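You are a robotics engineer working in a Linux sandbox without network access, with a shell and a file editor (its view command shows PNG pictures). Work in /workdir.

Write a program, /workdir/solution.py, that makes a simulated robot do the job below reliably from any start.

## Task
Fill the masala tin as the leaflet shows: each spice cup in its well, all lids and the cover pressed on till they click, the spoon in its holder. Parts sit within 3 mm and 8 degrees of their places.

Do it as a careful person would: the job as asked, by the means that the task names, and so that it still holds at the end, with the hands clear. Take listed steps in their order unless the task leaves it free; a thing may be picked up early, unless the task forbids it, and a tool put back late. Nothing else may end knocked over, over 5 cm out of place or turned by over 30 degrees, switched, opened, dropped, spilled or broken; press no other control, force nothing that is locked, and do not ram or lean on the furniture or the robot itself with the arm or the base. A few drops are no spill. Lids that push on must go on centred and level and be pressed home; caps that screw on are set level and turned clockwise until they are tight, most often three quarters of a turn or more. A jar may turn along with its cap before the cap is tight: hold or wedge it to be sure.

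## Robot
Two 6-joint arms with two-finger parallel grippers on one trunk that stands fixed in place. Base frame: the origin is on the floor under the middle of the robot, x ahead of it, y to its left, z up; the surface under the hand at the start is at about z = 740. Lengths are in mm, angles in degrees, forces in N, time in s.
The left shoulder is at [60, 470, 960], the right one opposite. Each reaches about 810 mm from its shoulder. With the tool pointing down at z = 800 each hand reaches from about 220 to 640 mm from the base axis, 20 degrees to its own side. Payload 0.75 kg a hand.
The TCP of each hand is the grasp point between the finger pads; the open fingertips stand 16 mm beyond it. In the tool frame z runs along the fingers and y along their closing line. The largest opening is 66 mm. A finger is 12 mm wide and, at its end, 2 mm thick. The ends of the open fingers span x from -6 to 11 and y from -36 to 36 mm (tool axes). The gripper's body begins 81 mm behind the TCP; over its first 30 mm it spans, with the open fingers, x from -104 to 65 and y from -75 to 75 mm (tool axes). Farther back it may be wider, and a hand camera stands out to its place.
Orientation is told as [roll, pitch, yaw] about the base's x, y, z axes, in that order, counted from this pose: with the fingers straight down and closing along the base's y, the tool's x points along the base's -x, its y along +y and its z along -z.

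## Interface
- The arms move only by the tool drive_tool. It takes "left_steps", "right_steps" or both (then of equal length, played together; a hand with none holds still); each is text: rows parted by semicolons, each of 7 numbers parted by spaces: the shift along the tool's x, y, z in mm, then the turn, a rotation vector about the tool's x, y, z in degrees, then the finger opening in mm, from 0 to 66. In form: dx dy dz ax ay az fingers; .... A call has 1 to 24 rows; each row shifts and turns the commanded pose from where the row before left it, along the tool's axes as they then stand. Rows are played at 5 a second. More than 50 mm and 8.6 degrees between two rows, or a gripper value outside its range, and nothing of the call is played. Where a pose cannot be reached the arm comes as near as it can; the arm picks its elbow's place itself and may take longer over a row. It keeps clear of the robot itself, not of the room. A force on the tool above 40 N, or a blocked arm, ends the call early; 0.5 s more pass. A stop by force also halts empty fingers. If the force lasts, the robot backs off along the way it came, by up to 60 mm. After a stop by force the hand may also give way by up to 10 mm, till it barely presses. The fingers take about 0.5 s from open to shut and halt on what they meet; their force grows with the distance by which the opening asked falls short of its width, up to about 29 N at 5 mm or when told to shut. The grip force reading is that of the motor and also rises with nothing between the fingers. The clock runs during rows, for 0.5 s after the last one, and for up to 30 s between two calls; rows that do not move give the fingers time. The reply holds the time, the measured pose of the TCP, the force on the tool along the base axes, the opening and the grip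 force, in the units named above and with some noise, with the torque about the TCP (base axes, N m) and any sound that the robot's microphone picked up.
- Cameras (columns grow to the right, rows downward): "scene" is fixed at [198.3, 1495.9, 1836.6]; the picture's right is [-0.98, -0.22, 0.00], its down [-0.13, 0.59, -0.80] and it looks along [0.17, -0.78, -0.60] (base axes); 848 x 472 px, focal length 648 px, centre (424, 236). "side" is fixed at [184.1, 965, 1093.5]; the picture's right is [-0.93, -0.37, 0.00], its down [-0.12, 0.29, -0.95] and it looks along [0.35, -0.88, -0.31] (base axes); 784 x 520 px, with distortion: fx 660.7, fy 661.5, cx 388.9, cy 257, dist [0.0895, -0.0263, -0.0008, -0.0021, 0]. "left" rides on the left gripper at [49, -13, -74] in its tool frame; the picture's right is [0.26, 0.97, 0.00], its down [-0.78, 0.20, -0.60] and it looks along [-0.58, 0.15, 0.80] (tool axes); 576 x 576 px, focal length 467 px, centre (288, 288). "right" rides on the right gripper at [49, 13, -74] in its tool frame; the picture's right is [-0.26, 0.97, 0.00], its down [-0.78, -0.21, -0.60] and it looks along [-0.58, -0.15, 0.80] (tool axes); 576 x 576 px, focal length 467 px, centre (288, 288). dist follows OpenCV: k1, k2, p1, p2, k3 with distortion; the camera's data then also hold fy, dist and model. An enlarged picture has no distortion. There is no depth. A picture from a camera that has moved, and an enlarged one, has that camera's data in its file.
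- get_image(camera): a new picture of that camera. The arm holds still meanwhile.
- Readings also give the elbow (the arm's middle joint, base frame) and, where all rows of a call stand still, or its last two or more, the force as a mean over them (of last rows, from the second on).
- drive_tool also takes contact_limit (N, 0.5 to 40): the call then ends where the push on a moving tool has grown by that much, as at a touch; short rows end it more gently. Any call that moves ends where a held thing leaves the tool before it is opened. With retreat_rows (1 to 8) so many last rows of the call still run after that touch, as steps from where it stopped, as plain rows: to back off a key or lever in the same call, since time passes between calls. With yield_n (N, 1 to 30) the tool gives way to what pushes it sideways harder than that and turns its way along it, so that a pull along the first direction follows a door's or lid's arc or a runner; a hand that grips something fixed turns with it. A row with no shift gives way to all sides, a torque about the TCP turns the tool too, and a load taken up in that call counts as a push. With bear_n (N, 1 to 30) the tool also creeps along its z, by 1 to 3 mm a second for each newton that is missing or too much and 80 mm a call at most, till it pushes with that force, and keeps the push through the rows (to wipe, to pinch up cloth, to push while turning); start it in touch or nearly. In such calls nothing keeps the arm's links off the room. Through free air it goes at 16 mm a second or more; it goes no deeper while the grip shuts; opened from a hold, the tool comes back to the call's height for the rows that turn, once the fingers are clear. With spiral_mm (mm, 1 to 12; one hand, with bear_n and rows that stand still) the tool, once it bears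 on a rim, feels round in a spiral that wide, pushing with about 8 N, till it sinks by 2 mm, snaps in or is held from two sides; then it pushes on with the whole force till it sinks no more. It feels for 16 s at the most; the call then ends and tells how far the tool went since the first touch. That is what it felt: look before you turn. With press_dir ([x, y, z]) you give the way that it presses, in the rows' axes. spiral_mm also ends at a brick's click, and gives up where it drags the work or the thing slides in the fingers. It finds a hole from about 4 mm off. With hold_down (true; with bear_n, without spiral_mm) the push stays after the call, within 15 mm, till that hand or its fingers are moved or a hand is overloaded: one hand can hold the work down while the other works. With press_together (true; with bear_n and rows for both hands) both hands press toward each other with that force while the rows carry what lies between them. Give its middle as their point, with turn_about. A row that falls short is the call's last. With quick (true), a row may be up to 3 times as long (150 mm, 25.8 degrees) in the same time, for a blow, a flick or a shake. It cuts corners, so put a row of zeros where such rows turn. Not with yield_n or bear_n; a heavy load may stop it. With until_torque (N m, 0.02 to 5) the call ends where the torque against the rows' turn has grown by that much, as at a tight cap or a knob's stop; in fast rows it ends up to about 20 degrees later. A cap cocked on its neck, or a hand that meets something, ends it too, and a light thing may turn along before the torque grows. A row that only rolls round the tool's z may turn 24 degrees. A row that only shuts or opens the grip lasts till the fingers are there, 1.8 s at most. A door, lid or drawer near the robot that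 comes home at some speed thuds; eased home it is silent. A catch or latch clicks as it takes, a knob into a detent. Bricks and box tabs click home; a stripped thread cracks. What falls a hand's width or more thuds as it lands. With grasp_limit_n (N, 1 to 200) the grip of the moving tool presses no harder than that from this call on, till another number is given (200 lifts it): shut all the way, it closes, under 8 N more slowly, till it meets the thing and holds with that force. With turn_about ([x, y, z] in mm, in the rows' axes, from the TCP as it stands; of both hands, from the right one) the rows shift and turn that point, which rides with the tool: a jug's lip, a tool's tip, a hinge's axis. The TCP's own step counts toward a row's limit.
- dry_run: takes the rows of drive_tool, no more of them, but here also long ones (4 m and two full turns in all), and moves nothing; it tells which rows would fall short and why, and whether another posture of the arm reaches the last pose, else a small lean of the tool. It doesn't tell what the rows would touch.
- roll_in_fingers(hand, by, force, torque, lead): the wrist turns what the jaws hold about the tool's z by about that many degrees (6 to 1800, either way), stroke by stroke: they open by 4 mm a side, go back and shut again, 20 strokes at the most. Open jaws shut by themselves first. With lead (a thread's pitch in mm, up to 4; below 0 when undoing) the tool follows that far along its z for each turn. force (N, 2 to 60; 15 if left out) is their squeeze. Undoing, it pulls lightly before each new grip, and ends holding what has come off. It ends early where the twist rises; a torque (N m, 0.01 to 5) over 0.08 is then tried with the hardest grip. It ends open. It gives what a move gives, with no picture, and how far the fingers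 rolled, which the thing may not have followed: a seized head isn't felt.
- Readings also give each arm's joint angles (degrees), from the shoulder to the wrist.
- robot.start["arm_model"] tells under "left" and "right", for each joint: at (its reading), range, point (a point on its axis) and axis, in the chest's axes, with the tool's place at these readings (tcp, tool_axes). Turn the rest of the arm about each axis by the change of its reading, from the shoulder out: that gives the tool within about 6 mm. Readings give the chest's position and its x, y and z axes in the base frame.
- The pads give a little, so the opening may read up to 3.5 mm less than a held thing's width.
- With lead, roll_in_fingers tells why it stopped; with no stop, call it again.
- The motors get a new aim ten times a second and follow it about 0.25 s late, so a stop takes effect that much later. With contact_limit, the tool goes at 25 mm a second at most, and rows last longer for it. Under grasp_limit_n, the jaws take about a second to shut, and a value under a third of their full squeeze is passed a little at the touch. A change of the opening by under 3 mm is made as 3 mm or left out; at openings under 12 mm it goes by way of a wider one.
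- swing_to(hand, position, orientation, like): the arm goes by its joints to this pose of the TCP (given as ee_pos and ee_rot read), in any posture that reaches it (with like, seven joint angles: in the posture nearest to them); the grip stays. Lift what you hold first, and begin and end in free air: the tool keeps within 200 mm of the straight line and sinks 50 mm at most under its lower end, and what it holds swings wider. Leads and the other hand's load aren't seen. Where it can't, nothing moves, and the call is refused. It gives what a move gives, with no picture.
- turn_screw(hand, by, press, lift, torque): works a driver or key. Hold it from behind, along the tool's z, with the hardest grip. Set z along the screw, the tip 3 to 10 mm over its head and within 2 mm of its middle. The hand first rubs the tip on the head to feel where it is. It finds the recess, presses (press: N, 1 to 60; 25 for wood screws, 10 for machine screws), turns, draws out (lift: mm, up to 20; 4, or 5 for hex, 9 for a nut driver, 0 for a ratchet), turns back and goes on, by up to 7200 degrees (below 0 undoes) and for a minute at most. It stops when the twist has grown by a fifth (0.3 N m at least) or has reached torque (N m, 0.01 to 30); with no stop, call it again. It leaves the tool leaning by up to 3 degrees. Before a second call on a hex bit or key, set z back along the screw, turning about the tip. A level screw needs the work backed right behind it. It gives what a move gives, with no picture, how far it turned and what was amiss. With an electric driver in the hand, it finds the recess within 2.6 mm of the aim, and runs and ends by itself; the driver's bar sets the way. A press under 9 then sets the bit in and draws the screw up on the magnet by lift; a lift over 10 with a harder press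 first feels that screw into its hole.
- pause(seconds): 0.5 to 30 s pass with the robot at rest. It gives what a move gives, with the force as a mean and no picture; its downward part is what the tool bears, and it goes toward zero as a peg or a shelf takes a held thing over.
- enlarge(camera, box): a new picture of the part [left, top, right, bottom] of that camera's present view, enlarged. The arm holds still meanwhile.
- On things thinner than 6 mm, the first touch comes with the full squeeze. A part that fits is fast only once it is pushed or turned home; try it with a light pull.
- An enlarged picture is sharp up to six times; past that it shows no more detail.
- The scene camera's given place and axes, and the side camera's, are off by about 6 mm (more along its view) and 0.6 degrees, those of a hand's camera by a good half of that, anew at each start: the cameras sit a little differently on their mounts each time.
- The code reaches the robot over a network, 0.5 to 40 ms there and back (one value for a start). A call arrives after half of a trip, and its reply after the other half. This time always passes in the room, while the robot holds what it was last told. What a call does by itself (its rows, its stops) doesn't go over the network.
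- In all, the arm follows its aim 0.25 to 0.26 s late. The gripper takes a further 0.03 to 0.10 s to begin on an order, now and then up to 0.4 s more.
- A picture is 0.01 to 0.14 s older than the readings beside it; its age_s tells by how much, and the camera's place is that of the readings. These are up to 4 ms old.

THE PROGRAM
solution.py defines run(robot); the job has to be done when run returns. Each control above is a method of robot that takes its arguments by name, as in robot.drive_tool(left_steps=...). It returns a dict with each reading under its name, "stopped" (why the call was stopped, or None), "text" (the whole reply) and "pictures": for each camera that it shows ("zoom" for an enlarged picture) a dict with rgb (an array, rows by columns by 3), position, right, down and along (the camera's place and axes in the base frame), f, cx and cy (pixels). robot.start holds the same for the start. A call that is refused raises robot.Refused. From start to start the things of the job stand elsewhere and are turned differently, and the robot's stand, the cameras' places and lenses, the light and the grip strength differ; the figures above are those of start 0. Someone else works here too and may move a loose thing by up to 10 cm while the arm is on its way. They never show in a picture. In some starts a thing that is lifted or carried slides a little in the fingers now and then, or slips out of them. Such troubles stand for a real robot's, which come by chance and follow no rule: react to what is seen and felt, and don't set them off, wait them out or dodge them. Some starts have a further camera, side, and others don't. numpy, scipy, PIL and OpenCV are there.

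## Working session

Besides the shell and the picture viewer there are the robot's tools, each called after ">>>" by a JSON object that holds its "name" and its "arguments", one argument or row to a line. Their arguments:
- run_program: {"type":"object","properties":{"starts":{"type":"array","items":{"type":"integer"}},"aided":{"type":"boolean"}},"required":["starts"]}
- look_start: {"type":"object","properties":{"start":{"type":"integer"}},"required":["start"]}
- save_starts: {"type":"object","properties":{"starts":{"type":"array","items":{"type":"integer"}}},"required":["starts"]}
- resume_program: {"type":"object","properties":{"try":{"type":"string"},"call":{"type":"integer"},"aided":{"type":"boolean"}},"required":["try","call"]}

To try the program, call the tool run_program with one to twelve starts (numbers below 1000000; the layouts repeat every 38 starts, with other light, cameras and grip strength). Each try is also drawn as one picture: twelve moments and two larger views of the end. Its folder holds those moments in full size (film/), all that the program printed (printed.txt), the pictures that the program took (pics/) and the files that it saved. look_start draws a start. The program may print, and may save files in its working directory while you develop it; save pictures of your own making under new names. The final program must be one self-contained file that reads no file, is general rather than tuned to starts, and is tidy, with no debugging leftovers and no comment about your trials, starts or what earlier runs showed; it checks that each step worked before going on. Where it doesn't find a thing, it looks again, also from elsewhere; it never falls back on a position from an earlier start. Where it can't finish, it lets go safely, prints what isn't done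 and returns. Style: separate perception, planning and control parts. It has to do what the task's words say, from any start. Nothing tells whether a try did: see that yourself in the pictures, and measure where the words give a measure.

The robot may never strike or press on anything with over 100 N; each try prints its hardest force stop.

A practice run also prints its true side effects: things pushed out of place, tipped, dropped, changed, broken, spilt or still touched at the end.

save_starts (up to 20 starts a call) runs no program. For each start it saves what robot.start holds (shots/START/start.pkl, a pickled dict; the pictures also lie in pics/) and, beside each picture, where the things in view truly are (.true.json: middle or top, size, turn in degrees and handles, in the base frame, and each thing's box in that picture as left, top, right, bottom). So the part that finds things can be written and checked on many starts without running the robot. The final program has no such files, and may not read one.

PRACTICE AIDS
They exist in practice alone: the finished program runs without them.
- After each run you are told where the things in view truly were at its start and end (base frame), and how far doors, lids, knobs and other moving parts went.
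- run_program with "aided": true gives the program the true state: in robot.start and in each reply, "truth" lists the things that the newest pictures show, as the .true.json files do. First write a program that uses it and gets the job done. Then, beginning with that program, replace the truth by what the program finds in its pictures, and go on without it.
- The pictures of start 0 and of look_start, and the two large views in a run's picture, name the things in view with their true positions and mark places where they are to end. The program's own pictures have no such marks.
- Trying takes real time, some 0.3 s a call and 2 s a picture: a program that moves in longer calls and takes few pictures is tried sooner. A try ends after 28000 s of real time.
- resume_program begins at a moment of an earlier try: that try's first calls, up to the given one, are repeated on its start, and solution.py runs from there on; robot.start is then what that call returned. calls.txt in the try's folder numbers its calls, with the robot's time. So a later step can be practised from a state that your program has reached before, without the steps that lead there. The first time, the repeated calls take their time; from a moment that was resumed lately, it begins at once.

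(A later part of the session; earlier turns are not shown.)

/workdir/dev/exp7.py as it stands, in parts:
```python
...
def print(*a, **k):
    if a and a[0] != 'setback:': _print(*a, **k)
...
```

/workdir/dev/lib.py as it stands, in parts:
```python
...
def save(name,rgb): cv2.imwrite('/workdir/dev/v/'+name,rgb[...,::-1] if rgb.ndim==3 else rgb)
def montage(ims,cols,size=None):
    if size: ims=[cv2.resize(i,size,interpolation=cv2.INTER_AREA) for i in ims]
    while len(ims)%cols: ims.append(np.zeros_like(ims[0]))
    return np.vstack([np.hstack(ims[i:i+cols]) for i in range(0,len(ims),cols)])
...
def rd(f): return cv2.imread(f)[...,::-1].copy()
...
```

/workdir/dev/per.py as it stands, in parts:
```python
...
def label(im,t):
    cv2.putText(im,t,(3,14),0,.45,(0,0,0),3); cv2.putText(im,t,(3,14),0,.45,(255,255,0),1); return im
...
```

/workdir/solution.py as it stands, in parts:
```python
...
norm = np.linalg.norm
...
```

>>> {"name": "run_program", "arguments": {
  "starts": [2001,3117,4242,5309,6473,7588,8690,9731,10858,11964,13077,14185]
}}

```text
start 2001: the program ran to its end; ended at 819 s after 636 calls; force stops 0; side effects: none; picture: runs/038_start2001/film.png
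truly, at the start (base frame, mm): round spice tin middle [590.0, -47.0, 772.0], turned 89.0 degrees; cardamom cup middle [526.0, 262.0, 766.0], turned -96.0 degrees; turmeric cup middle [408.0, 142.0, 766.0], turned 123.0 degrees; chilli cup middle [597.0, 350.0, 766.0], turned -90.0 degrees; rock salt cup middle [478.0, 357.0, 766.0], turned -169.0 degrees; mustard seed cup middle [514.0, 119.0, 763.0], turned -82.0 degrees; rose petal cup middle [398.0, 382.0, 766.0], turned -100.0 degrees; cumin cup middle [495.0, 450.0, 758.0], turned 43.0 degrees; brass spice spoon middle [681.0, 180.0, 787.0], turned -90.0 degrees; clear cup lid middle [597.0, 265.0, 759.0], turned 90.0 degrees; clear cup lid middle [597.0, 180.0, 759.0], turned 90.0 degrees; clear cup lid middle [726.0, 365.0, 758.0], turned 74.0 degrees; clear cup lid middle [693.0, 282.0, 759.0], turned -107.0 degrees; clear cup lid middle [436.0, -242.0, 759.0], turned -29.0 degrees; clear cup lid middle [413.0, -398.0, 759.0], turned 157.0 degrees; clear cup lid middle [431.0, -482.0, 755.0], turned -49.0 degrees
truly, at the end (base frame, mm): round spice tin middle [445.0, -6.0, 772.0], turned 80.0 degrees; cardamom cup middle [442.0, -19.0, 762.0], turned -119.0 degrees; turmeric cup middle [421.0, 38.0, 762.0], turned 63.0 degrees; chilli cup middle [382.0, -9.0, 762.0], turned 117.0 degrees; rock salt cup middle [403.0, -67.0, 762.0], turned -155.0 degrees; mustard seed cup middle [465.0, -77.0, 762.0], turned -42.0 degrees; rose petal cup middle [503.0, -29.0, 762.0], turned 120.0 degrees; cumin cup middle [481.0, 28.0, 762.0], turned -87.0 degrees; brass spice spoon middle [462.0, 95.0, 787.0], turned 80.0 degrees; clear cup lid middle [421.0, 38.0, 785.0], turned 89.0 degrees; clear cup lid middle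 [442.0, -19.0, 785.0], turned 72.0 degrees; clear cup lid middle [503.0, -29.0, 785.0], turned -35.0 degrees; clear cup lid middle [481.0, 28.0, 785.0], turned -97.0 degrees; clear cup lid middle [382.0, -9.0, 785.0], turned -40.0 degrees; clear cup lid middle [403.0, -67.0, 785.0], turned -161.0 degrees; clear cup lid middle [465.0, -77.0, 785.0], turned 8.0 degrees
Trying again: the lid did not click
Trying again: the spoon does not go into its holder
Trying again: the spoon is not home
The tin is filled and closed.

start 3117: the program ran to its end; ended at 786 s after 543 calls; force stops 0; side effects: none; picture: runs/038_start3117/film.png
truly, at the start (base frame, mm): round spice tin middle [497.0, -63.0, 772.0], turned -99.0 degrees; cardamom cup middle [335.0, 397.0, 758.0], turned 7.0 degrees; turmeric cup middle [283.0, 123.0, 765.0], turned -16.0 degrees; chilli cup middle [555.0, 360.0, 763.0], turned -151.0 degrees; rock salt cup middle [452.0, 395.0, 758.0], turned -94.0 degrees; mustard seed cup middle [413.0, 130.0, 766.0], turned -90.0 degrees; rose petal cup middle [392.0, 226.0, 766.0], turned -96.0 degrees; cumin cup middle [300.0, 256.0, 766.0], turned 98.0 degrees; brass spice spoon middle [581.0, 130.0, 787.0], turned -90.0 degrees; clear cup lid middle [505.0, 255.0, 759.0], turned 5.0 degrees; clear cup lid middle [497.0, 130.0, 759.0], turned 90.0 degrees; clear cup lid middle [693.0, 291.0, 751.0], turned 53.0 degrees; clear cup lid middle [581.0, 215.0, 759.0], turned 90.0 degrees; clear cup lid middle [333.0, -263.0, 759.0], turned -119.0 degrees; clear cup lid middle [323.0, -388.0, 759.0], turned 93.0 degrees; clear cup lid middle [292.0, -477.0, 759.0], turned -18.0 degrees
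truly, at the end (base frame, mm): round spice tin middle [351.0, -42.0, 772.0], turned -99.0 degrees; cardamom cup middle [354.0, -30.0, 762.0], turned 45.0 degrees; turmeric cup middle [374.0, -87.0, 762.0], turned 85.0 degrees; chilli cup middle [414.0, -39.0, 762.0], turned 85.0 degrees; rock salt cup middle [392.0, 19.0, 762.0], turned 100.0 degrees; mustard seed cup middle [331.0, 29.0, 762.0], turned -175.0 degrees; rose petal cup middle [292.0, -20.0, 762.0], turned -112.0 degrees; cumin cup middle [314.0, -77.0, 762.0], turned 125.0 degrees; brass spice spoon middle [335.0, -144.0, 787.0], turned -98.0 degrees; clear cup lid middle [354.0, -30.0, 785.0], turned -7.0 degrees; clear cup lid middle [392.0, 19.0, 785.0], turned -17.0 degrees; clear cup lid middle [414.0, -39.0, 785.0], turned 36.0 degrees; clear cup lid middle [331.0, 29.0, 785.0], turned 93.0 degrees; clear cup lid middle [314.0, -77.0, 785.0], turned -118.0 degrees; clear cup lid middle [374.0, -87.0, 785.0], turned -176.0 degrees; clear cup lid middle [292.0, -20.0, 785.0], turned -26.0 degrees
Trying again: the right arm was stopped: stopped in row 7 (right hand): the held thing left the tool; the commanded pose is now the measured one
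The tin is filled and closed.

start 4242: the program ran to its end; ended at 868 s after 591 calls; force stops 0; side effects: none; picture: runs/038_start4242/film.png
truly, at the start (base frame, mm): round spice tin middle [501.0, -150.0, 772.0], turned -175.0 degrees; cardamom cup middle [458.0, 166.0, 766.0], turned -89.0 degrees; turmeric cup middle [319.0, 42.0, 766.0], turned -58.0 degrees; chilli cup middle [497.0, 250.0, 766.0], turned -90.0 degrees; rock salt cup middle [319.0, 308.0, 763.0], turned -163.0 degrees; mustard seed cup middle [413.0, 80.0, 766.0], turned -90.0 degrees; rose petal cup middle [315.0, 188.0, 766.0], turned -3.0 degrees; cumin cup middle [413.0, 250.0, 766.0], turned -90.0 degrees; brass spice spoon middle [581.0, 80.0, 787.0], turned -90.0 degrees; clear cup lid middle [528.0, 354.0, 751.0], turned -38.0 degrees; clear cup lid middle [487.0, 31.0, 758.0], turned -171.0 degrees; clear cup lid middle [583.0, 218.0, 759.0], turned -88.0 degrees; clear cup lid middle [638.0, 136.0, 755.0], turned -18.0 degrees; clear cup lid middle [315.0, -307.0, 759.0], turned 108.0 degrees; clear cup lid middle [324.0, -403.0, 759.0], turned -179.0 degrees; clear cup lid middle [306.0, -549.0, 759.0], turned -72.0 degrees
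truly, at the end (base frame, mm): round spice tin middle [339.0, -76.0, 772.0], turned -178.0 degrees; cardamom cup middle [352.0, -74.0, 762.0], turned 59.0 degrees; turmeric cup middle [300.0, -109.0, 762.0], turned -158.0 degrees; chilli cup middle [355.0, -137.0, 762.0], turned -32.0 degrees; rock salt cup middle [407.0, -103.0, 762.0], turned 53.0 degrees; mustard seed cup middle [405.0, -41.0, 762.0], turned -146.0 degrees; rose petal cup middle [350.0, -14.0, 762.0], turned -102.0 degrees; cumin cup middle [298.0, -46.0, 762.0], turned -70.0 degrees; brass spice spoon middle [237.0, -80.0, 787.0], turned -178.0 degrees; clear cup lid middle [298.0, -46.0, 785.0], turned -57.0 degrees; clear cup lid middle [300.0, -109.0, 785.0], turned -51.0 degrees; clear cup lid middle [350.0, -14.0, 785.0], turned -156.0 degrees; clear cup lid middle [352.0, -74.0, 785.0], turned -71.0 degrees; clear cup lid middle [355.0, -137.0, 785.0], turned 160.0 degrees; clear cup lid middle [407.0, -103.0, 785.0], turned -61.0 degrees; clear cup lid middle [405.0, -41.0, 785.0], turned 132.0 degrees
Trying again: the left arm was stopped: stopped in row 1 (left hand): the held thing left the tool; the commanded pose is now the measured one
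Trying again: the spoon is not home
The tin is filled and closed.

start 5309: the program ran to its end; ended at 693 s after 520 calls; force stops 0; side effects: none; picture: runs/038_start5309/film.png
truly, at the start (base frame, mm): round spice tin middle [469.0, 38.0, 772.0], turned -93.0 degrees; cardamom cup middle [410.0, 310.0, 766.0], turned -91.0 degrees; turmeric cup middle [303.0, 262.0, 766.0], turned -97.0 degrees; chilli cup middle [479.0, 477.0, 758.0], turned -37.0 degrees; rock salt cup middle [396.0, 504.0, 758.0], turned -6.0 degrees; mustard seed cup middle [408.0, 225.0, 766.0], turned -91.0 degrees; rose petal cup middle [334.0, 366.0, 766.0], turned -19.0 degrees; cumin cup middle [596.0, 486.0, 758.0], turned 55.0 degrees; brass spice spoon middle [576.0, 223.0, 787.0], turned -91.0 degrees; clear cup lid middle [494.0, 309.0, 759.0], turned 89.0 degrees; clear cup lid middle [488.0, 234.0, 759.0], turned 167.0 degrees; clear cup lid middle [580.0, 351.0, 759.0], turned -179.0 degrees; clear cup lid middle [712.0, 289.0, 751.0], turned -102.0 degrees; clear cup lid middle [296.0, -178.0, 759.0], turned 163.0 degrees; clear cup lid middle [299.0, -296.0, 759.0], turned 6.0 degrees; clear cup lid middle [300.0, -437.0, 752.0], turned -81.0 degrees
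truly, at the end (base frame, mm): round spice tin middle [347.0, 11.0, 772.0], turned -92.0 degrees; cardamom cup middle [348.0, 24.0, 762.0], turned -101.0 degrees; turmeric cup middle [376.0, -30.0, 762.0], turned -10.0 degrees; chilli cup middle [409.0, 22.0, 762.0], turned -164.0 degrees; rock salt cup middle [381.0, 76.0, 762.0], turned -162.0 degrees; mustard seed cup middle [319.0, 78.0, 762.0], turned 144.0 degrees; rose petal cup middle [287.0, 27.0, 762.0], turned -50.0 degrees; cumin cup middle [315.0, -27.0, 762.0], turned -44.0 degrees; brass spice spoon middle [343.0, -91.0, 787.0], turned -94.0 degrees; clear cup lid middle [348.0, 24.0, 785.0], turned 17.0 degrees; clear cup lid middle [381.0, 76.0, 785.0], turned 170.0 degrees; clear cup lid middle [319.0, 78.0, 785.0], turned -177.0 degrees; clear cup lid middle [409.0, 22.0, 785.0], turned -115.0 degrees; clear cup lid middle [315.0, -27.0, 785.0], turned 91.0 degrees; clear cup lid middle [287.0, 27.0, 785.0], turned -38.0 degrees; clear cup lid middle [376.0, -30.0, 785.0], turned 40.0 degrees
The tin is filled and closed.

start 6473: the program ran to its end; ended at 900 s after 578 calls; force stops 0; side effects: none; picture: runs/038_start6473/film.png
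truly, at the start (base frame, mm): round spice tin middle [471.0, -1.0, 772.0], turned -89.0 degrees; cardamom cup middle [450.0, 497.0, 758.0], turned 53.0 degrees; turmeric cup middle [314.0, 168.0, 763.0], turned 115.0 degrees; chilli cup middle [390.0, 315.0, 766.0], turned -16.0 degrees; rock salt cup middle [329.0, 400.0, 766.0], turned -90.0 degrees; mustard seed cup middle [413.0, 230.0, 766.0], turned -90.0 degrees; rose petal cup middle [305.0, 309.0, 766.0], turned 158.0 degrees; cumin cup middle [584.0, 507.0, 758.0], turned 79.0 degrees; brass spice spoon middle [581.0, 230.0, 787.0], turned -90.0 degrees; clear cup lid middle [497.0, 315.0, 759.0], turned 90.0 degrees; clear cup lid middle [498.0, 187.0, 759.0], turned -165.0 degrees; clear cup lid middle [705.0, 389.0, 751.0], turned -14.0 degrees; clear cup lid middle [616.0, 293.0, 759.0], turned -120.0 degrees; clear cup lid middle [310.0, -146.0, 759.0], turned -56.0 degrees; clear cup lid middle [299.0, -270.0, 759.0], turned -174.0 degrees; clear cup lid middle [315.0, -429.0, 755.0], turned -74.0 degrees
truly, at the end (base frame, mm): round spice tin middle [351.0, 11.0, 772.0], turned -88.0 degrees; cardamom cup middle [351.0, 24.0, 762.0], turned -30.0 degrees; turmeric cup middle [384.0, -27.0, 762.0], turned -64.0 degrees; chilli cup middle [412.0, 27.0, 762.0], turned -91.0 degrees; rock salt cup middle [380.0, 78.0, 762.0], turned 144.0 degrees; mustard seed cup middle [317.0, 75.0, 762.0], turned 123.0 degrees; rose petal cup middle [290.0, 22.0, 762.0], turned 150.0 degrees; cumin cup middle [323.0, -30.0, 762.0], turned 42.0 degrees; brass spice spoon middle [356.0, -92.0, 787.0], turned -87.0 degrees; clear cup lid middle [317.0, 75.0, 785.0], turned 18.0 degrees; clear cup lid middle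 [380.0, 78.0, 785.0], turned -167.0 degrees; clear cup lid middle [412.0, 27.0, 785.0], turned -33.0 degrees; clear cup lid middle [351.0, 24.0, 785.0], turned 167.0 degrees; clear cup lid middle [323.0, -30.0, 785.0], turned -62.0 degrees; clear cup lid middle [290.0, 22.0, 785.0], turned 150.0 degrees; clear cup lid middle [384.0, -27.0, 785.0], turned 58.0 degrees
Trying again: the left arm was stopped: stopped in row 6 (left hand): the held thing left the tool; the commanded pose is now the measured one
Trying again: the left arm was stopped: stopped in row 3 (left hand): the held thing left the tool; the commanded pose is now the measured one
Trying again: the lid is no longer under the hand
The tin is filled and closed.

start 7588: the program ran to its end; ended at 710 s after 518 calls; force stops 0; side effects: none; picture: runs/038_start7588/film.png
truly, at the start (base frame, mm): round spice tin middle [480.0, -9.0, 772.0], turned 11.0 degrees; cardamom cup middle [383.0, 256.0, 766.0], turned 179.0 degrees; turmeric cup middle [282.0, 182.0, 764.0], turned 20.0 degrees; chilli cup middle [497.0, 350.0, 766.0], turned -90.0 degrees; rock salt cup middle [493.0, 259.0, 766.0], turned -172.0 degrees; mustard seed cup middle [413.0, 180.0, 766.0], turned -90.0 degrees; rose petal cup middle [423.0, 445.0, 758.0], turned 137.0 degrees; cumin cup middle [413.0, 350.0, 766.0], turned -90.0 degrees; brass spice spoon middle [581.0, 180.0, 787.0], turned -90.0 degrees; clear cup lid middle [330.0, 456.0, 751.0], turned 31.0 degrees; clear cup lid middle [497.0, 180.0, 759.0], turned 90.0 degrees; clear cup lid middle [596.0, 374.0, 759.0], turned -127.0 degrees; clear cup lid middle [608.0, 250.0, 759.0], turned -110.0 degrees; clear cup lid middle [437.0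, -199.0, 759.0], turned -17.0 degrees; clear cup lid middle [332.0, -307.0, 759.0], turned -39.0 degrees; clear cup lid middle [335.0, -435.0, 759.0], turned 167.0 degrees
truly, at the end (base frame, mm): round spice tin middle [360.0, 30.0, 772.0], turned 12.0 degrees; cardamom cup middle [348.0, 26.0, 762.0], turned 158.0 degrees; turmeric cup middle [392.0, 68.0, 762.0], turned -138.0 degrees; chilli cup middle [334.0, 86.0, 762.0], turned -143.0 degrees; rock salt cup middle [289.0, 46.0, 762.0], turned 60.0 degrees; mustard seed cup middle [302.0, -14.0, 762.0], turned -139.0 degrees; rose petal cup middle [360.0, -34.0, 762.0], turned -35.0 degrees; cumin cup middle [405.0, 8.0, 762.0], turned 153.0 degrees; brass spice spoon middle [460.0, 52.0, 787.0], turned 12.0 degrees; clear cup lid middle [302.0, -14.0, 785.0], turned 35.0 degrees; clear cup lid middle [334.0, 86.0, 785.0], turned 9.0 degrees; clear cup lid middle [348.0, 26.0, 785.0], turned 148.0 degrees; clear cup lid middle [392.0, 68.0, 785.0], turned -170.0 degrees; clear cup lid middle [360.0, -34.0, 785.0], turned -3.0 degrees; clear cup lid middle [289.0, 46.0, 785.0], turned -75.0 degrees; clear cup lid middle [405.0, 8.0, 785.0], turned -30.0 degrees
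The tin is filled and closed.

start 8690: the program ran to its end; ended at 704 s after 525 calls; force stops 0; side effects: none; picture: runs/038_start8690/film.png
truly, at the start (base frame, mm): round spice tin middle [480.0, -9.0, 772.0], turned 11.0 degrees; cardamom cup middle [383.0, 256.0, 766.0], turned 179.0 degrees; turmeric cup middle [282.0, 182.0, 764.0], turned 20.0 degrees; chilli cup middle [497.0, 350.0, 766.0], turned -90.0 degrees; rock salt cup middle [493.0, 259.0, 766.0], turned -172.0 degrees; mustard seed cup middle [413.0, 180.0, 766.0], turned -90.0 degrees; rose petal cup middle [423.0, 445.0, 758.0], turned 137.0 degrees; cumin cup middle [413.0, 350.0, 766.0], turned -90.0 degrees; brass spice spoon middle [581.0, 180.0, 787.0], turned -90.0 degrees; clear cup lid middle [330.0, 456.0, 751.0], turned 31.0 degrees; clear cup lid middle [497.0, 180.0, 759.0], turned 90.0 degrees; clear cup lid middle [596.0, 374.0, 759.0], turned -127.0 degrees; clear cup lid middle [608.0, 250.0, 759.0], turned -110.0 degrees; clear cup lid middle [437.0, -199.0, 759.0], turned -17.0 degrees; clear cup lid middle [332.0, -307.0, 759.0], turned -39.0 degrees; clear cup lid middle [335.0, -435.0, 759.0], turned 167.0 degrees
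truly, at the end (base frame, mm): round spice tin middle [358.0, 29.0, 772.0], turned 11.0 degrees; cardamom cup middle [345.0, 27.0, 762.0], turned 161.0 degrees; turmeric cup middle [392.0, 67.0, 762.0], turned -136.0 degrees; chilli cup middle [334.0, 87.0, 762.0], turned -127.0 degrees; rock salt cup middle [287.0, 46.0, 762.0], turned 55.0 degrees; mustard seed cup middle [300.0, -14.0, 762.0], turned -141.0 degrees; rose petal cup middle [357.0, -34.0, 762.0], turned -30.0 degrees; cumin cup middle [404.0, 7.0, 762.0], turned 149.0 degrees; brass spice spoon middle [459.0, 49.0, 787.0], turned 10.0 degrees; clear cup lid middle [392.0, 67.0, 785.0], turned -98.0 degrees; clear cup lid middle [334.0, 87.0, 785.0], turned 3.0 degrees; clear cup lid middle [345.0, 27.0, 785.0], turned -169.0 degrees; clear cup lid middle [300.0, -14.0, 785.0], turned -26.0 degrees; clear cup lid middle [357.0, -34.0, 785.0], turned -7.0 degrees; clear cup lid middle [287.0, 46.0, 785.0], turned -79.0 degrees; clear cup lid middle [404.0, 7.0, 785.0], turned -42.0 degrees
The tin is filled and closed.

start 9731: the program ran to its end; ended at 721 s after 526 calls; force stops 0; side effects: none; picture: runs/038_start9731/film.png
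truly, at the start (base frame, mm): round spice tin middle [502.0, 100.0, 772.0], turned -174.0 degrees; cardamom cup middle [450.0, 408.0, 766.0], turned 147.0 degrees; turmeric cup middle [340.0, 272.0, 766.0], turned 104.0 degrees; chilli cup middle [423.0, 509.0, 763.0], turned 98.0 degrees; rock salt cup middle [329.0, 450.0, 766.0], turned -90.0 degrees; mustard seed cup middle [413.0, 280.0, 766.0], turned -90.0 degrees; rose petal cup middle [329.0, 365.0, 766.0], turned -90.0 degrees; cumin cup middle [318.0, 557.0, 758.0], turned 74.0 degrees; brass spice spoon middle [581.0, 280.0, 787.0], turned -90.0 degrees; clear cup lid middle [528.0, 555.0, 751.0], turned 150.0 degrees; clear cup lid middle [500.0, 314.0, 759.0], turned -13.0 degrees; clear cup lid middle [607.0, 453.0, 759.0], turned 111.0 degrees; clear cup lid middle [744.0, 329.0, 751.0], turned 168.0 degrees; clear cup lid middle [418.0, -94.0, 757.0], turned -164.0 degrees; clear cup lid middle [319.0, -226.0, 759.0], turned 86.0 degrees; clear cup lid middle [325.0, -331.0, 759.0], turned -157.0 degrees
truly, at the end (base frame, mm): round spice tin middle [335.0, 31.0, 772.0], turned -172.0 degrees; cardamom cup middle [348.0, 33.0, 762.0], turned 66.0 degrees; turmeric cup middle [299.0, -5.0, 762.0], turned 143.0 degrees; chilli cup middle [356.0, -28.0, 762.0], turned -90.0 degrees; rock salt cup middle [405.0, 11.0, 762.0], turned 23.0 degrees; mustard seed cup middle [395.0, 72.0, 762.0], turned -88.0 degrees; rose petal cup middle [338.0, 93.0, 762.0], turned 173.0 degrees; cumin cup middle [291.0, 56.0, 762.0], turned 23.0 degrees; brass spice spoon middle [233.0, 17.0, 787.0], turned -172.0 degrees; clear cup lid middle [338.0, 93.0, 785.0], turned 19.0 degrees; clear cup lid middle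 [348.0, 33.0, 785.0], turned -15.0 degrees; clear cup lid middle [405.0, 11.0, 785.0], turned 57.0 degrees; clear cup lid middle [395.0, 72.0, 785.0], turned -124.0 degrees; clear cup lid middle [299.0, -5.0, 785.0], turned 139.0 degrees; clear cup lid middle [291.0, 56.0, 785.0], turned 45.0 degrees; clear cup lid middle [356.0, -28.0, 785.0], turned -81.0 degrees
The tin is filled and closed.

start 10858: the program ran to its end; ended at 821 s after 551 calls; force stops 0; side effects: none; picture: runs/038_start10858/film.png
truly, at the start (base frame, mm): round spice tin middle [581.0, 62.0, 772.0], turned -95.0 degrees; cardamom cup middle [564.0, 372.0, 766.0], turned 71.0 degrees; turmeric cup middle [383.0, 258.0, 765.0], turned -97.0 degrees; chilli cup middle [597.0, 450.0, 766.0], turned -90.0 degrees; rock salt cup middle [409.0, 548.0, 758.0], turned 148.0 degrees; mustard seed cup middle [489.0, 227.0, 764.0], turned -8.0 degrees; rose petal cup middle [397.0, 417.0, 766.0], turned 145.0 degrees; cumin cup middle [708.0, 543.0, 758.0], turned -110.0 degrees; brass spice spoon middle [681.0, 280.0, 787.0], turned -90.0 degrees; clear cup lid middle [508.0, 538.0, 751.0], turned -57.0 degrees; clear cup lid middle [596.0, 251.0, 759.0], turned -64.0 degrees; clear cup lid middle [735.0, 450.0, 756.0], turned -61.0 degrees; clear cup lid middle [696.0, 348.0, 759.0], turned 89.0 degrees; clear cup lid middle [378.0, -90.0, 758.0], turned 101.0 degrees; clear cup lid middle [428.0, -274.0, 759.0], turned -69.0 degrees; clear cup lid middle [429.0, -386.0, 751.0], turned -174.0 degrees
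truly, at the end (base frame, mm): round spice tin middle [446.0, 55.0, 772.0], turned -93.0 degrees; cardamom cup middle [446.0, 68.0, 762.0], turned 0.0 degrees; turmeric cup middle [474.0, 14.0, 762.0], turned 38.0 degrees; chilli cup middle [508.0, 65.0, 762.0], turned 132.0 degrees; rock salt cup middle [480.0, 119.0, 762.0], turned -16.0 degrees; mustard seed cup middle [419.0, 123.0, 762.0], turned -143.0 degrees; rose petal cup middle [385.0, 71.0, 762.0], turned 166.0 degrees; cumin cup middle [413.0, 16.0, 762.0], turned 127.0 degrees; brass spice spoon middle [442.0, -49.0, 787.0], turned -93.0 degrees; clear cup lid middle [385.0, 71.0, 785.0], turned -61.0 degrees; clear cup lid middle [480.0, 119.0, 785.0], turned -70.0 degrees; clear cup lid middle [446.0, 68.0, 785.0], turned -28.0 degrees; clear cup lid middle [508.0, 65.0, 785.0], turned 60.0 degrees; clear cup lid middle [419.0, 123.0, 785.0], turned 75.0 degrees; clear cup lid middle [413.0, 16.0, 785.0], turned -159.0 degrees; clear cup lid middle [474.0, 14.0, 785.0], turned 73.0 degrees
Trying again: the left arm was stopped: stopped in row 6 (left hand): the held thing left the tool; the commanded pose is now the measured one
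The tin is filled and closed.

start 11964: the program ran to its end; ended at 711 s after 535 calls; force stops 0; side effects: none; picture: runs/038_start11964/film.png
truly, at the start (base frame, mm): round spice tin middle [471.0, -91.0, 772.0], turned -97.0 degrees; cardamom cup middle [413.0, 215.0, 766.0], turned -90.0 degrees; turmeric cup middle [308.0, 97.0, 766.0], turned -70.0 degrees; chilli cup middle [592.0, 391.0, 758.0], turned -165.0 degrees; rock salt cup middle [331.0, 228.0, 766.0], turned 108.0 degrees; mustard seed cup middle [413.0, 130.0, 766.0], turned -90.0 degrees; rose petal cup middle [332.0, 396.0, 758.0], turned -34.0 degrees; cumin cup middle [413.0, 300.0, 766.0], turned -90.0 degrees; brass spice spoon middle [581.0, 130.0, 787.0], turned -90.0 degrees; clear cup lid middle [497.0, 215.0, 759.0], turned 90.0 degrees; clear cup lid middle [497.0, 130.0, 759.0], turned 90.0 degrees; clear cup lid middle [551.0, 301.0, 759.0], turned 4.0 degrees; clear cup lid middle [683.0, 277.0, 751.0], turned -178.0 degrees; clear cup lid middle [363.0, -263.0, 759.0], turned -172.0 degrees; clear cup lid middle [342.0, -388.0, 759.0], turned 84.0 degrees; clear cup lid middle [332.0, -473.0, 759.0], turned 84.0 degrees
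truly, at the end (base frame, mm): round spice tin middle [353.0, -58.0, 772.0], turned -95.0 degrees; cardamom cup middle [354.0, -45.0, 762.0], turned -52.0 degrees; turmeric cup middle [380.0, -101.0, 762.0], turned 107.0 degrees; chilli cup middle [415.0, -52.0, 762.0], turned 94.0 degrees; rock salt cup middle [389.0, 5.0, 762.0], turned -61.0 degrees; mustard seed cup middle [328.0, 11.0, 762.0], turned 155.0 degrees; rose petal cup middle [292.0, -39.0, 762.0], turned -2.0 degrees; cumin cup middle [319.0, -96.0, 762.0], turned -73.0 degrees; brass spice spoon middle [344.0, -161.0, 787.0], turned -93.0 degrees; clear cup lid middle [292.0, -39.0, 785.0], turned 53.0 degrees; clear cup lid middle [389.0, 5.0, 785.0], turned 82.0 degrees; clear cup lid middle [328.0, 11.0, 785.0], turned -76.0 degrees; clear cup lid middle [415.0, -52.0, 785.0], turned 165.0 degrees; clear cup lid middle [354.0, -45.0, 785.0], turned 169.0 degrees; clear cup lid middle [319.0, -96.0, 785.0], turned 123.0 degrees; clear cup lid middle [380.0, -101.0, 785.0], turned -169.0 degrees
The tin is filled and closed.

start 13077: the program ran to its end; ended at 814 s after 554 calls; force stops 0; side effects: none; picture: runs/038_start13077/film.png
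truly, at the start (base frame, mm): round spice tin middle [488.0, -26.0, 772.0], turned 28.0 degrees; cardamom cup middle [413.0, 265.0, 766.0], turned -90.0 degrees; turmeric cup middle [276.0, 172.0, 763.0], turned 20.0 degrees; chilli cup middle [497.0, 350.0, 766.0], turned -90.0 degrees; rock salt cup middle [303.0, 403.0, 765.0], turned 7.0 degrees; mustard seed cup middle [413.0, 180.0, 766.0], turned -90.0 degrees; rose petal cup middle [540.0, 456.0, 758.0], turned 9.0 degrees; cumin cup middle [406.0, 441.0, 758.0], turned 81.0 degrees; brass spice spoon middle [581.0, 180.0, 787.0], turned -90.0 degrees; clear cup lid middle [497.0, 265.0, 759.0], turned 90.0 degrees; clear cup lid middle [279.0, 277.0, 756.0], turned 48.0 degrees; clear cup lid middle [732.0, 248.0, 751.0], turned 58.0 degrees; clear cup lid middle [523.0, 186.0, 759.0], turned 156.0 degrees; clear cup lid middle [335.0, -210.0, 759.0], turned -172.0 degrees; clear cup lid middle [285.0, -296.0, 758.0], turned -26.0 degrees; clear cup lid middle [329.0, -410.0, 759.0], turned 90.0 degrees
truly, at the end (base frame, mm): round spice tin middle [361.0, 36.0, 772.0], turned 30.0 degrees; cardamom cup middle [350.0, 30.0, 762.0], turned -98.0 degrees; turmeric cup middle [381.0, 82.0, 762.0], turned -100.0 degrees; chilli cup middle [320.0, 83.0, 762.0], turned -172.0 degrees; rock salt cup middle [289.0, 30.0, 762.0], turned -45.0 degrees; mustard seed cup middle [319.0, -22.0, 762.0], turned -110.0 degrees; rose petal cup middle [381.0, -23.0, 762.0], turned 71.0 degrees; cumin cup middle [412.0, 29.0, 762.0], turned -30.0 degrees; brass spice spoon middle [451.0, 87.0, 787.0], turned 29.0 degrees; clear cup lid middle [350.0, 30.0, 785.0], turned 29.0 degrees; clear cup lid middle [381.0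, 82.0, 785.0], turned -69.0 degrees; clear cup lid middle [320.0, 83.0, 785.0], turned -69.0 degrees; clear cup lid middle [319.0, -22.0, 785.0], turned 178.0 degrees; clear cup lid middle [289.0, 30.0, 785.0], turned 156.0 degrees; clear cup lid middle [412.0, 29.0, 785.0], turned 146.0 degrees; clear cup lid middle [381.0, -23.0, 785.0], turned 170.0 degrees
Trying again: the left arm was stopped: stopped in row 1 (left hand): the held thing left the tool; the commanded pose is now the measured one
The tin is filled and closed.

start 14185: the program ran to its end; ended at 739 s after 552 calls; force stops 0; side effects: none; picture: runs/038_start14185/film.png
truly, at the start (base frame, mm): round spice tin middle [445.0, -102.0, 772.0], turned -17.0 degrees; cardamom cup middle [563.0, 406.0, 758.0], turned 13.0 degrees; turmeric cup middle [316.0, 79.0, 765.0], turned 51.0 degrees; chilli cup middle [454.0, 297.0, 766.0], turned -163.0 degrees; rock salt cup middle [373.0, 226.0, 766.0], turned 9.0 degrees; mustard seed cup middle [413.0, 130.0, 766.0], turned -90.0 degrees; rose petal cup middle [309.0, 401.0, 758.0], turned 74.0 degrees; cumin cup middle [455.0, 396.0, 758.0], turned -170.0 degrees; brass spice spoon middle [581.0, 130.0, 787.0], turned -90.0 degrees; clear cup lid middle [497.0, 215.0, 759.0], turned 90.0 degrees; clear cup lid middle [497.0, 130.0, 759.0], turned 90.0 degrees; clear cup lid middle [581.0, 300.0, 759.0], turned 90.0 degrees; clear cup lid middle [678.0, 257.0, 751.0], turned 44.0 degrees; clear cup lid middle [329.0, -290.0, 759.0], turned 90.0 degrees; clear cup lid middle [470.0, -534.0, 751.0], turned -170.0 degrees; clear cup lid middle [292.0, -461.0, 759.0], turned 32.0 degrees
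truly, at the end (base frame, mm): round spice tin middle [357.0, -32.0, 772.0], turned -19.0 degrees; cardamom cup middle [346.0, -28.0, 762.0], turned -51.0 degrees; turmeric cup middle [406.0, -17.0, 762.0], turned 123.0 degrees; chilli cup middle [365.0, 30.0, 762.0], turned 66.0 degrees; rock salt cup middle [304.0, 19.0, 762.0], turned -74.0 degrees; mustard seed cup middle [284.0, -40.0, 762.0], turned 68.0 degrees; rose petal cup middle [325.0, -86.0, 762.0], turned 94.0 degrees; cumin cup middle [385.0, -75.0, 762.0], turned -94.0 degrees; brass spice spoon middle [453.0, -67.0, 787.0], turned -18.0 degrees; clear cup lid middle [406.0, -17.0, 785.0], turned -3.0 degrees; clear cup lid middle [346.0, -29.0, 785.0], turned 89.0 degrees; clear cup lid middle [365.0, 30.0, 785.0], turned -45.0 degrees; clear cup lid middle [385.0, -75.0, 785.0], turned 3.0 degrees; clear cup lid middle [325.0, -86.0, 785.0], turned 127.0 degrees; clear cup lid middle [284.0, -40.0, 785.0], turned 155.0 degrees; clear cup lid middle [304.0, 19.0, 785.0], turned -1.0 degrees
Trying again: the spoon is not home
The tin is filled and closed.
```

```bash
cd /workdir && md5sum solution.py && ls runs/038_start2001 runs/038_start2001/film && cat > dev/measure.py <<'EOF'
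import numpy as np
# start: tin x y yaw; cardamom, turmeric, chilli, salt, mustard, rose, cumin; spoon x y yaw
R={2001:'445 -6 80 442 -19 421 38 382 -9 403 -67 465 -77 503 -29 481 28 462 95 80',
3117:'351 -42 -99 354 -30 374 -87 414 -39 392 19 331 29 292 -20 314 -77 335 -144 -98',
4242:'339 -76 -178 352 -74 300 -109 355 -137 407 -103 405 -41 350 -14 298 -46 237 -80 -178',
5309:'347 11 -92 348 24 376 -30 409 22 381 76 319 78 287 27 315 -27 343 -91 -94',
6473:'351 11 -88 351 24 384 -27 412 27 380 78 317 75 290 22 323 -30 356 -92 -87',
7588:'360 30 12 348 26 392 68 334 86 289 46 302 -14 360 -34 405 8 460 52 12',
8690:'358 29 11 345 27 392 67 334 87 287 46 300 -14 357 -34 404 7 459 49 10',
9731:'335 31 -172 348 33 299 -5 356 -28 405 11 395 72 338 93 291 56 233 17 -172',
10858:'446 55 -93 446 68 474 14 508 65 480 119 419 123 385 71 413 16 442 -49 -93',
11964:'353 -58 -95 354 -45 380 -101 415 -52 389 5 328 11 292 -39 319 -96 344 -161 -93',
13077:'361 36 30 350 30 381 82 320 83 289 30 319 -22 381 -23 412 29 451 87 29',
14185:'357 -32 -19 346 -28 406 -17 365 30 304 19 284 -40 325 -86 385 -75 453 -67 -18'}
d=lambda a:np.array([np.cos(np.radians(a)),np.sin(np.radians(a))])
for s,t in R.items():
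    v=np.array(t.split(),float); y=v[2]; c=v[:2]-13*d(y); W=[c]+[c+61.5*d(y+a) for a in range(30,360,60)]
    print(s,'worst cup %.1f mm'%np.linalg.norm(v[3:17].reshape(7,2)-W,axis=1).max(),'spoon %.1f mm %.0f deg'%(np.linalg.norm(v[17:19]-c-116*d(y)),v[19]-y))
EOF
python dev/measure.py; python -c "
from PIL import Image;import glob
for f in sorted(glob.glob('runs/038_start2001/film/*'))[-4:]+['runs/038_start2001/film.png']: print(f,Image.open(f).size)"
```

```text
f1a1d16f4002e0fcddeaef5adedb300a  solution.py
runs/038_start2001:
calls.txt
film
film.png
pics
printed.txt
solution.py

runs/038_start2001/film:
00_0s.png
01_25s.png
02_99s.png
03_134s.png
04_170s.png
05_211s.png
06_281s.png
07_348s.png
08_430s.png
09_533s.png
10_697s.png
11_819s.png
2001 worst cup 1.3 mm spoon 1.0 mm 0 deg
3117 worst cup 1.3 mm spoon 0.3 mm 1 deg
4242 worst cup 2.1 mm spoon 1.0 mm 0 deg
5309 worst cup 1.3 mm spoon 1.0 mm -2 deg
6473 worst cup 1.5 mm spoon 1.4 mm 1 deg
7588 worst cup 1.5 mm spoon 1.0 mm 0 deg
8690 worst cup 1.2 mm spoon 0.4 mm -1 deg
9731 worst cup 1.9 mm spoon 0.3 mm 0 deg
10858 worst cup 1.0 mm spoon 1.8 mm 0 deg
11964 worst cup 1.6 mm spoon 0.4 mm 2 deg
13077 worst cup 1.8 mm spoon 0.9 mm -1 deg
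14185 worst cup 1.3 mm spoon 2.0 mm 1 deg
runs/038_start2001/film/08_430s.png (640, 400)
runs/038_start2001/film/09_533s.png (640, 400)
runs/038_start2001/film/10_697s.png (640, 400)
runs/038_start2001/film/11_819s.png (640, 400)
runs/038_start2001/film.png (1280, 1000)
```

View /workdir/runs/038_start2001/film.png

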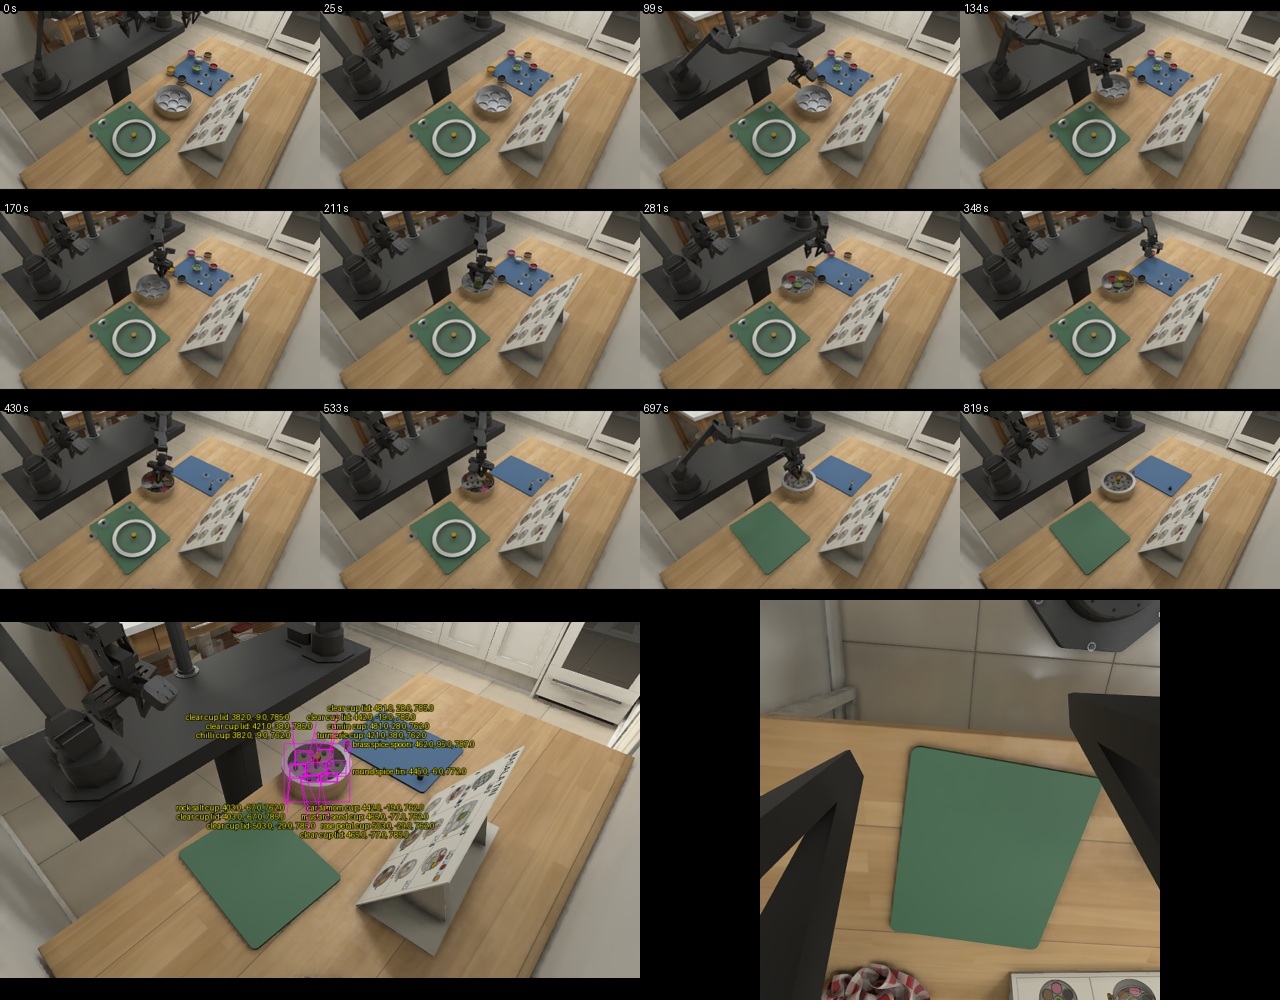

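```bash
cd /workdir/dev && python - <<'EOF'
from per import *
ims=[]
for d in sorted(glob.glob('/workdir/runs/038_*'),key=lambda d:int(d.split('start')[1])):
    P=sorted(glob.glob(d+'/pics/*.png'),key=lambda p:int(os.path.basename(p).split('_')[0]))
    ims.append(label(cv2.resize(rd(P[-1]),(340,340),interpolation=cv2.INTER_AREA),d.split('start')[1]))
save('z.png',montage(ims,4))
EOF
```

```text
(no output)
```

View /workdir/dev/v/z.png

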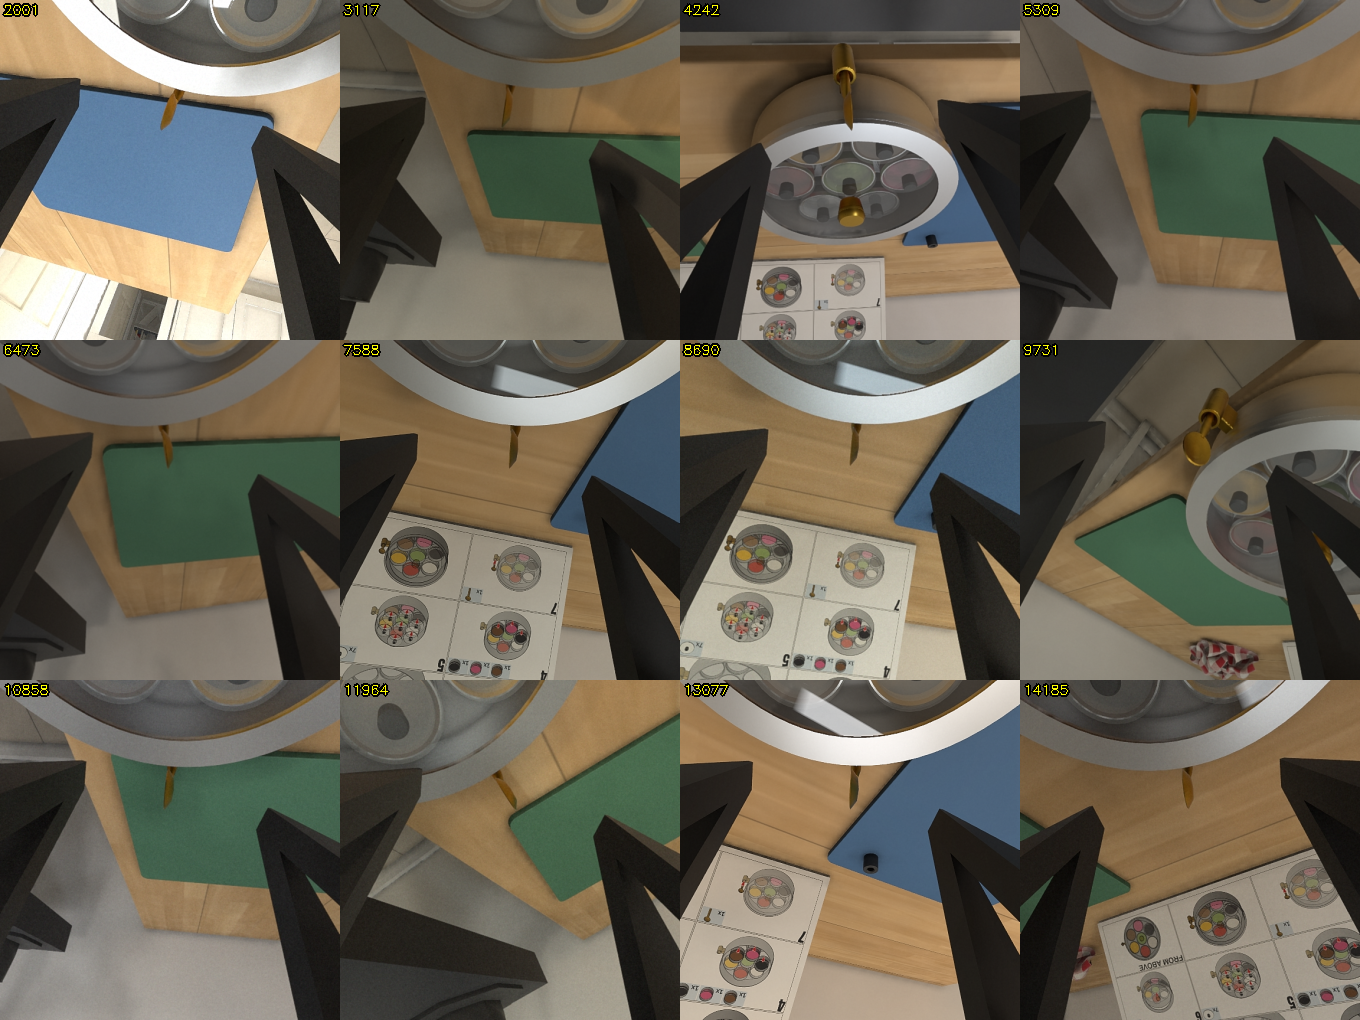

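```bash
cd /workdir/dev && python - <<'EOF'
from per import *
d='/workdir/runs/038_start2001'
P=sorted(glob.glob(d+'/pics/*.png'),key=lambda p:int(os.path.basename(p).split('_')[0]))
save('z.png',montage([label(cv2.resize(rd(p)[40:440,130:430],(195,260),interpolation=cv2.INTER_AREA),os.path.basename(p)[:-4]) for p in P[-28:]],7))
C=[l.split() for l in open(d+'/calls.txt')]; t=0; s=''
for n,tt,_,k in [c[:4] for c in C]:
    if k=='get_image':
        if len(s.split())>=9 and float(tt)>350: print(n,tt,s)
        s=''
    else: s+=' %.1f'%(float(tt)-t)
    t=float(tt)
EOF
```

```text
440 586.1  1.0 0.9 1.5 1.0 0.9 1.0 0.7 1.7 1.1
469 626.6  1.2 1.1 1.2 1.1 1.1 1.2 0.9 0.7 1.6 4.6 4.9
484 641.6  1.5 1.1 0.9 0.7 1.2 0.9 1.0 0.7 1.5 1.5
```

View /workdir/dev/v/z.png

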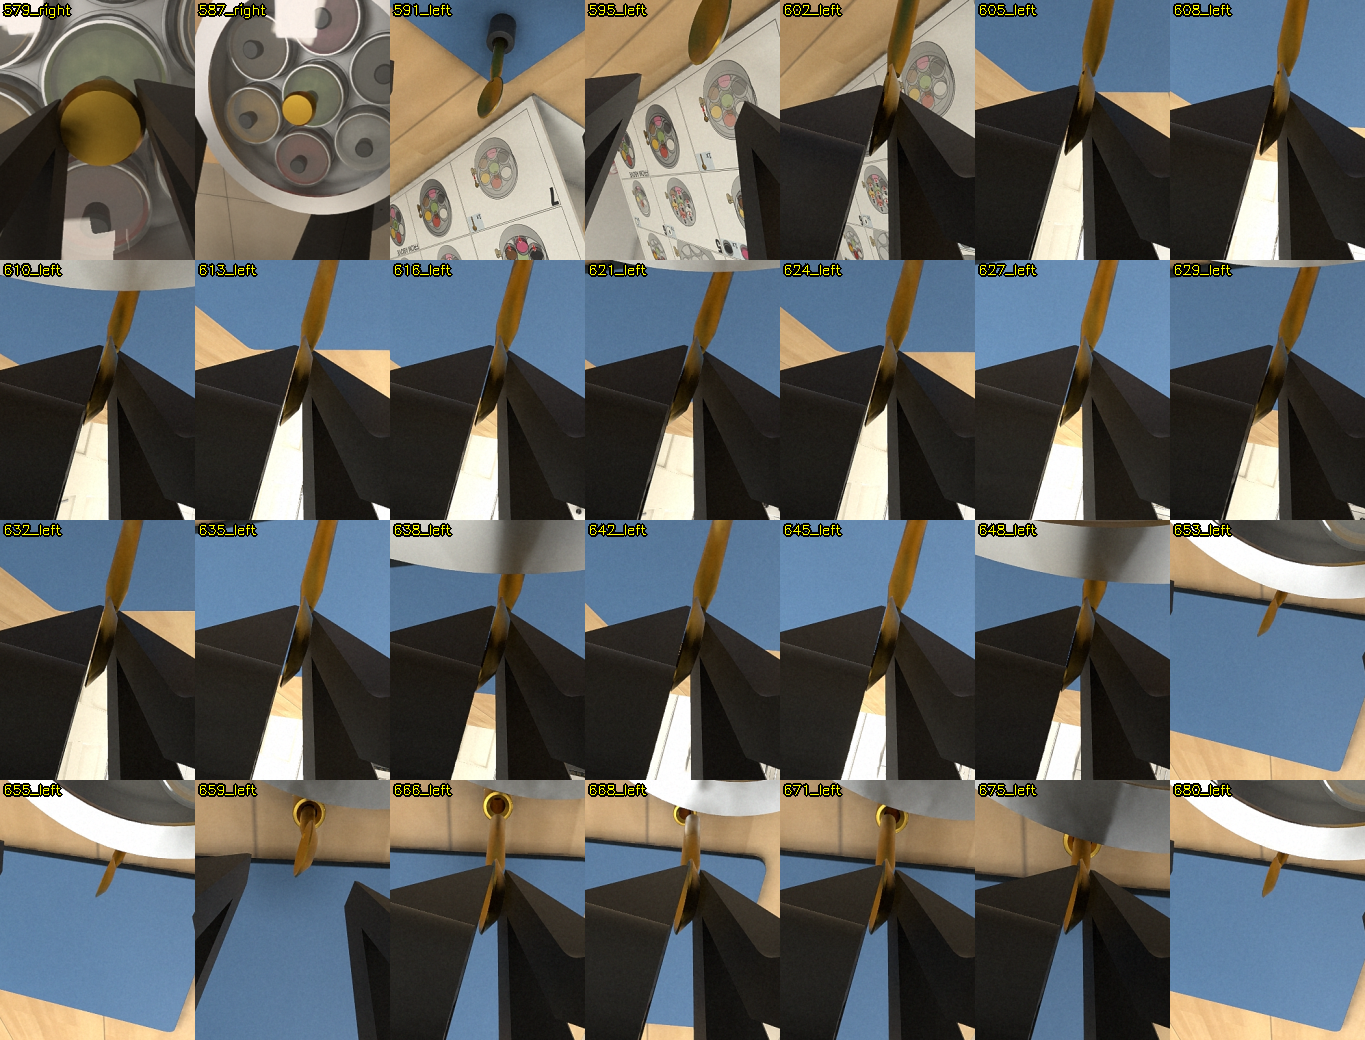

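```bash
cd /workdir/dev && python - <<'EOF'
from per import *
ims=[]
for s in (3117,4242,6473,10858,13077):
    d='/workdir/runs/038_start%d'%s
    P=[p for p in sorted(glob.glob(d+'/pics/*.png'),key=lambda p:int(os.path.basename(p).split('_')[0])) if '/000_' not in p]
    C=[l.split() for l in open(d+'/calls.txt')]; code=''.join(c[3][0] for c in C)
    for m in re.finditer(r'dsd{3,}g',code):
        k=code[:m.start()].count('g'); print(s,C[m.start()])
        ims+=[label(cv2.resize(rd(P[i]),(300,300),interpolation=cv2.INTER_AREA),'%d %s'%(s,w)) for i,w in ((k-1,'before'),(k,'after'))]
save('z.png',montage(ims,4))
EOF
```

```text
3117 ['462', '628.0', 's', 'drive_tool']
4242 ['252', '386.1', 's', 'drive_tool']
6473 ['84', '185.5', 's', 'drive_tool']
6473 ['215', '404.6', 's', 'drive_tool']
10858 ['246', '390.6', 's', 'drive_tool']
13077 ['244', '377.9', 's', 'drive_tool']
```

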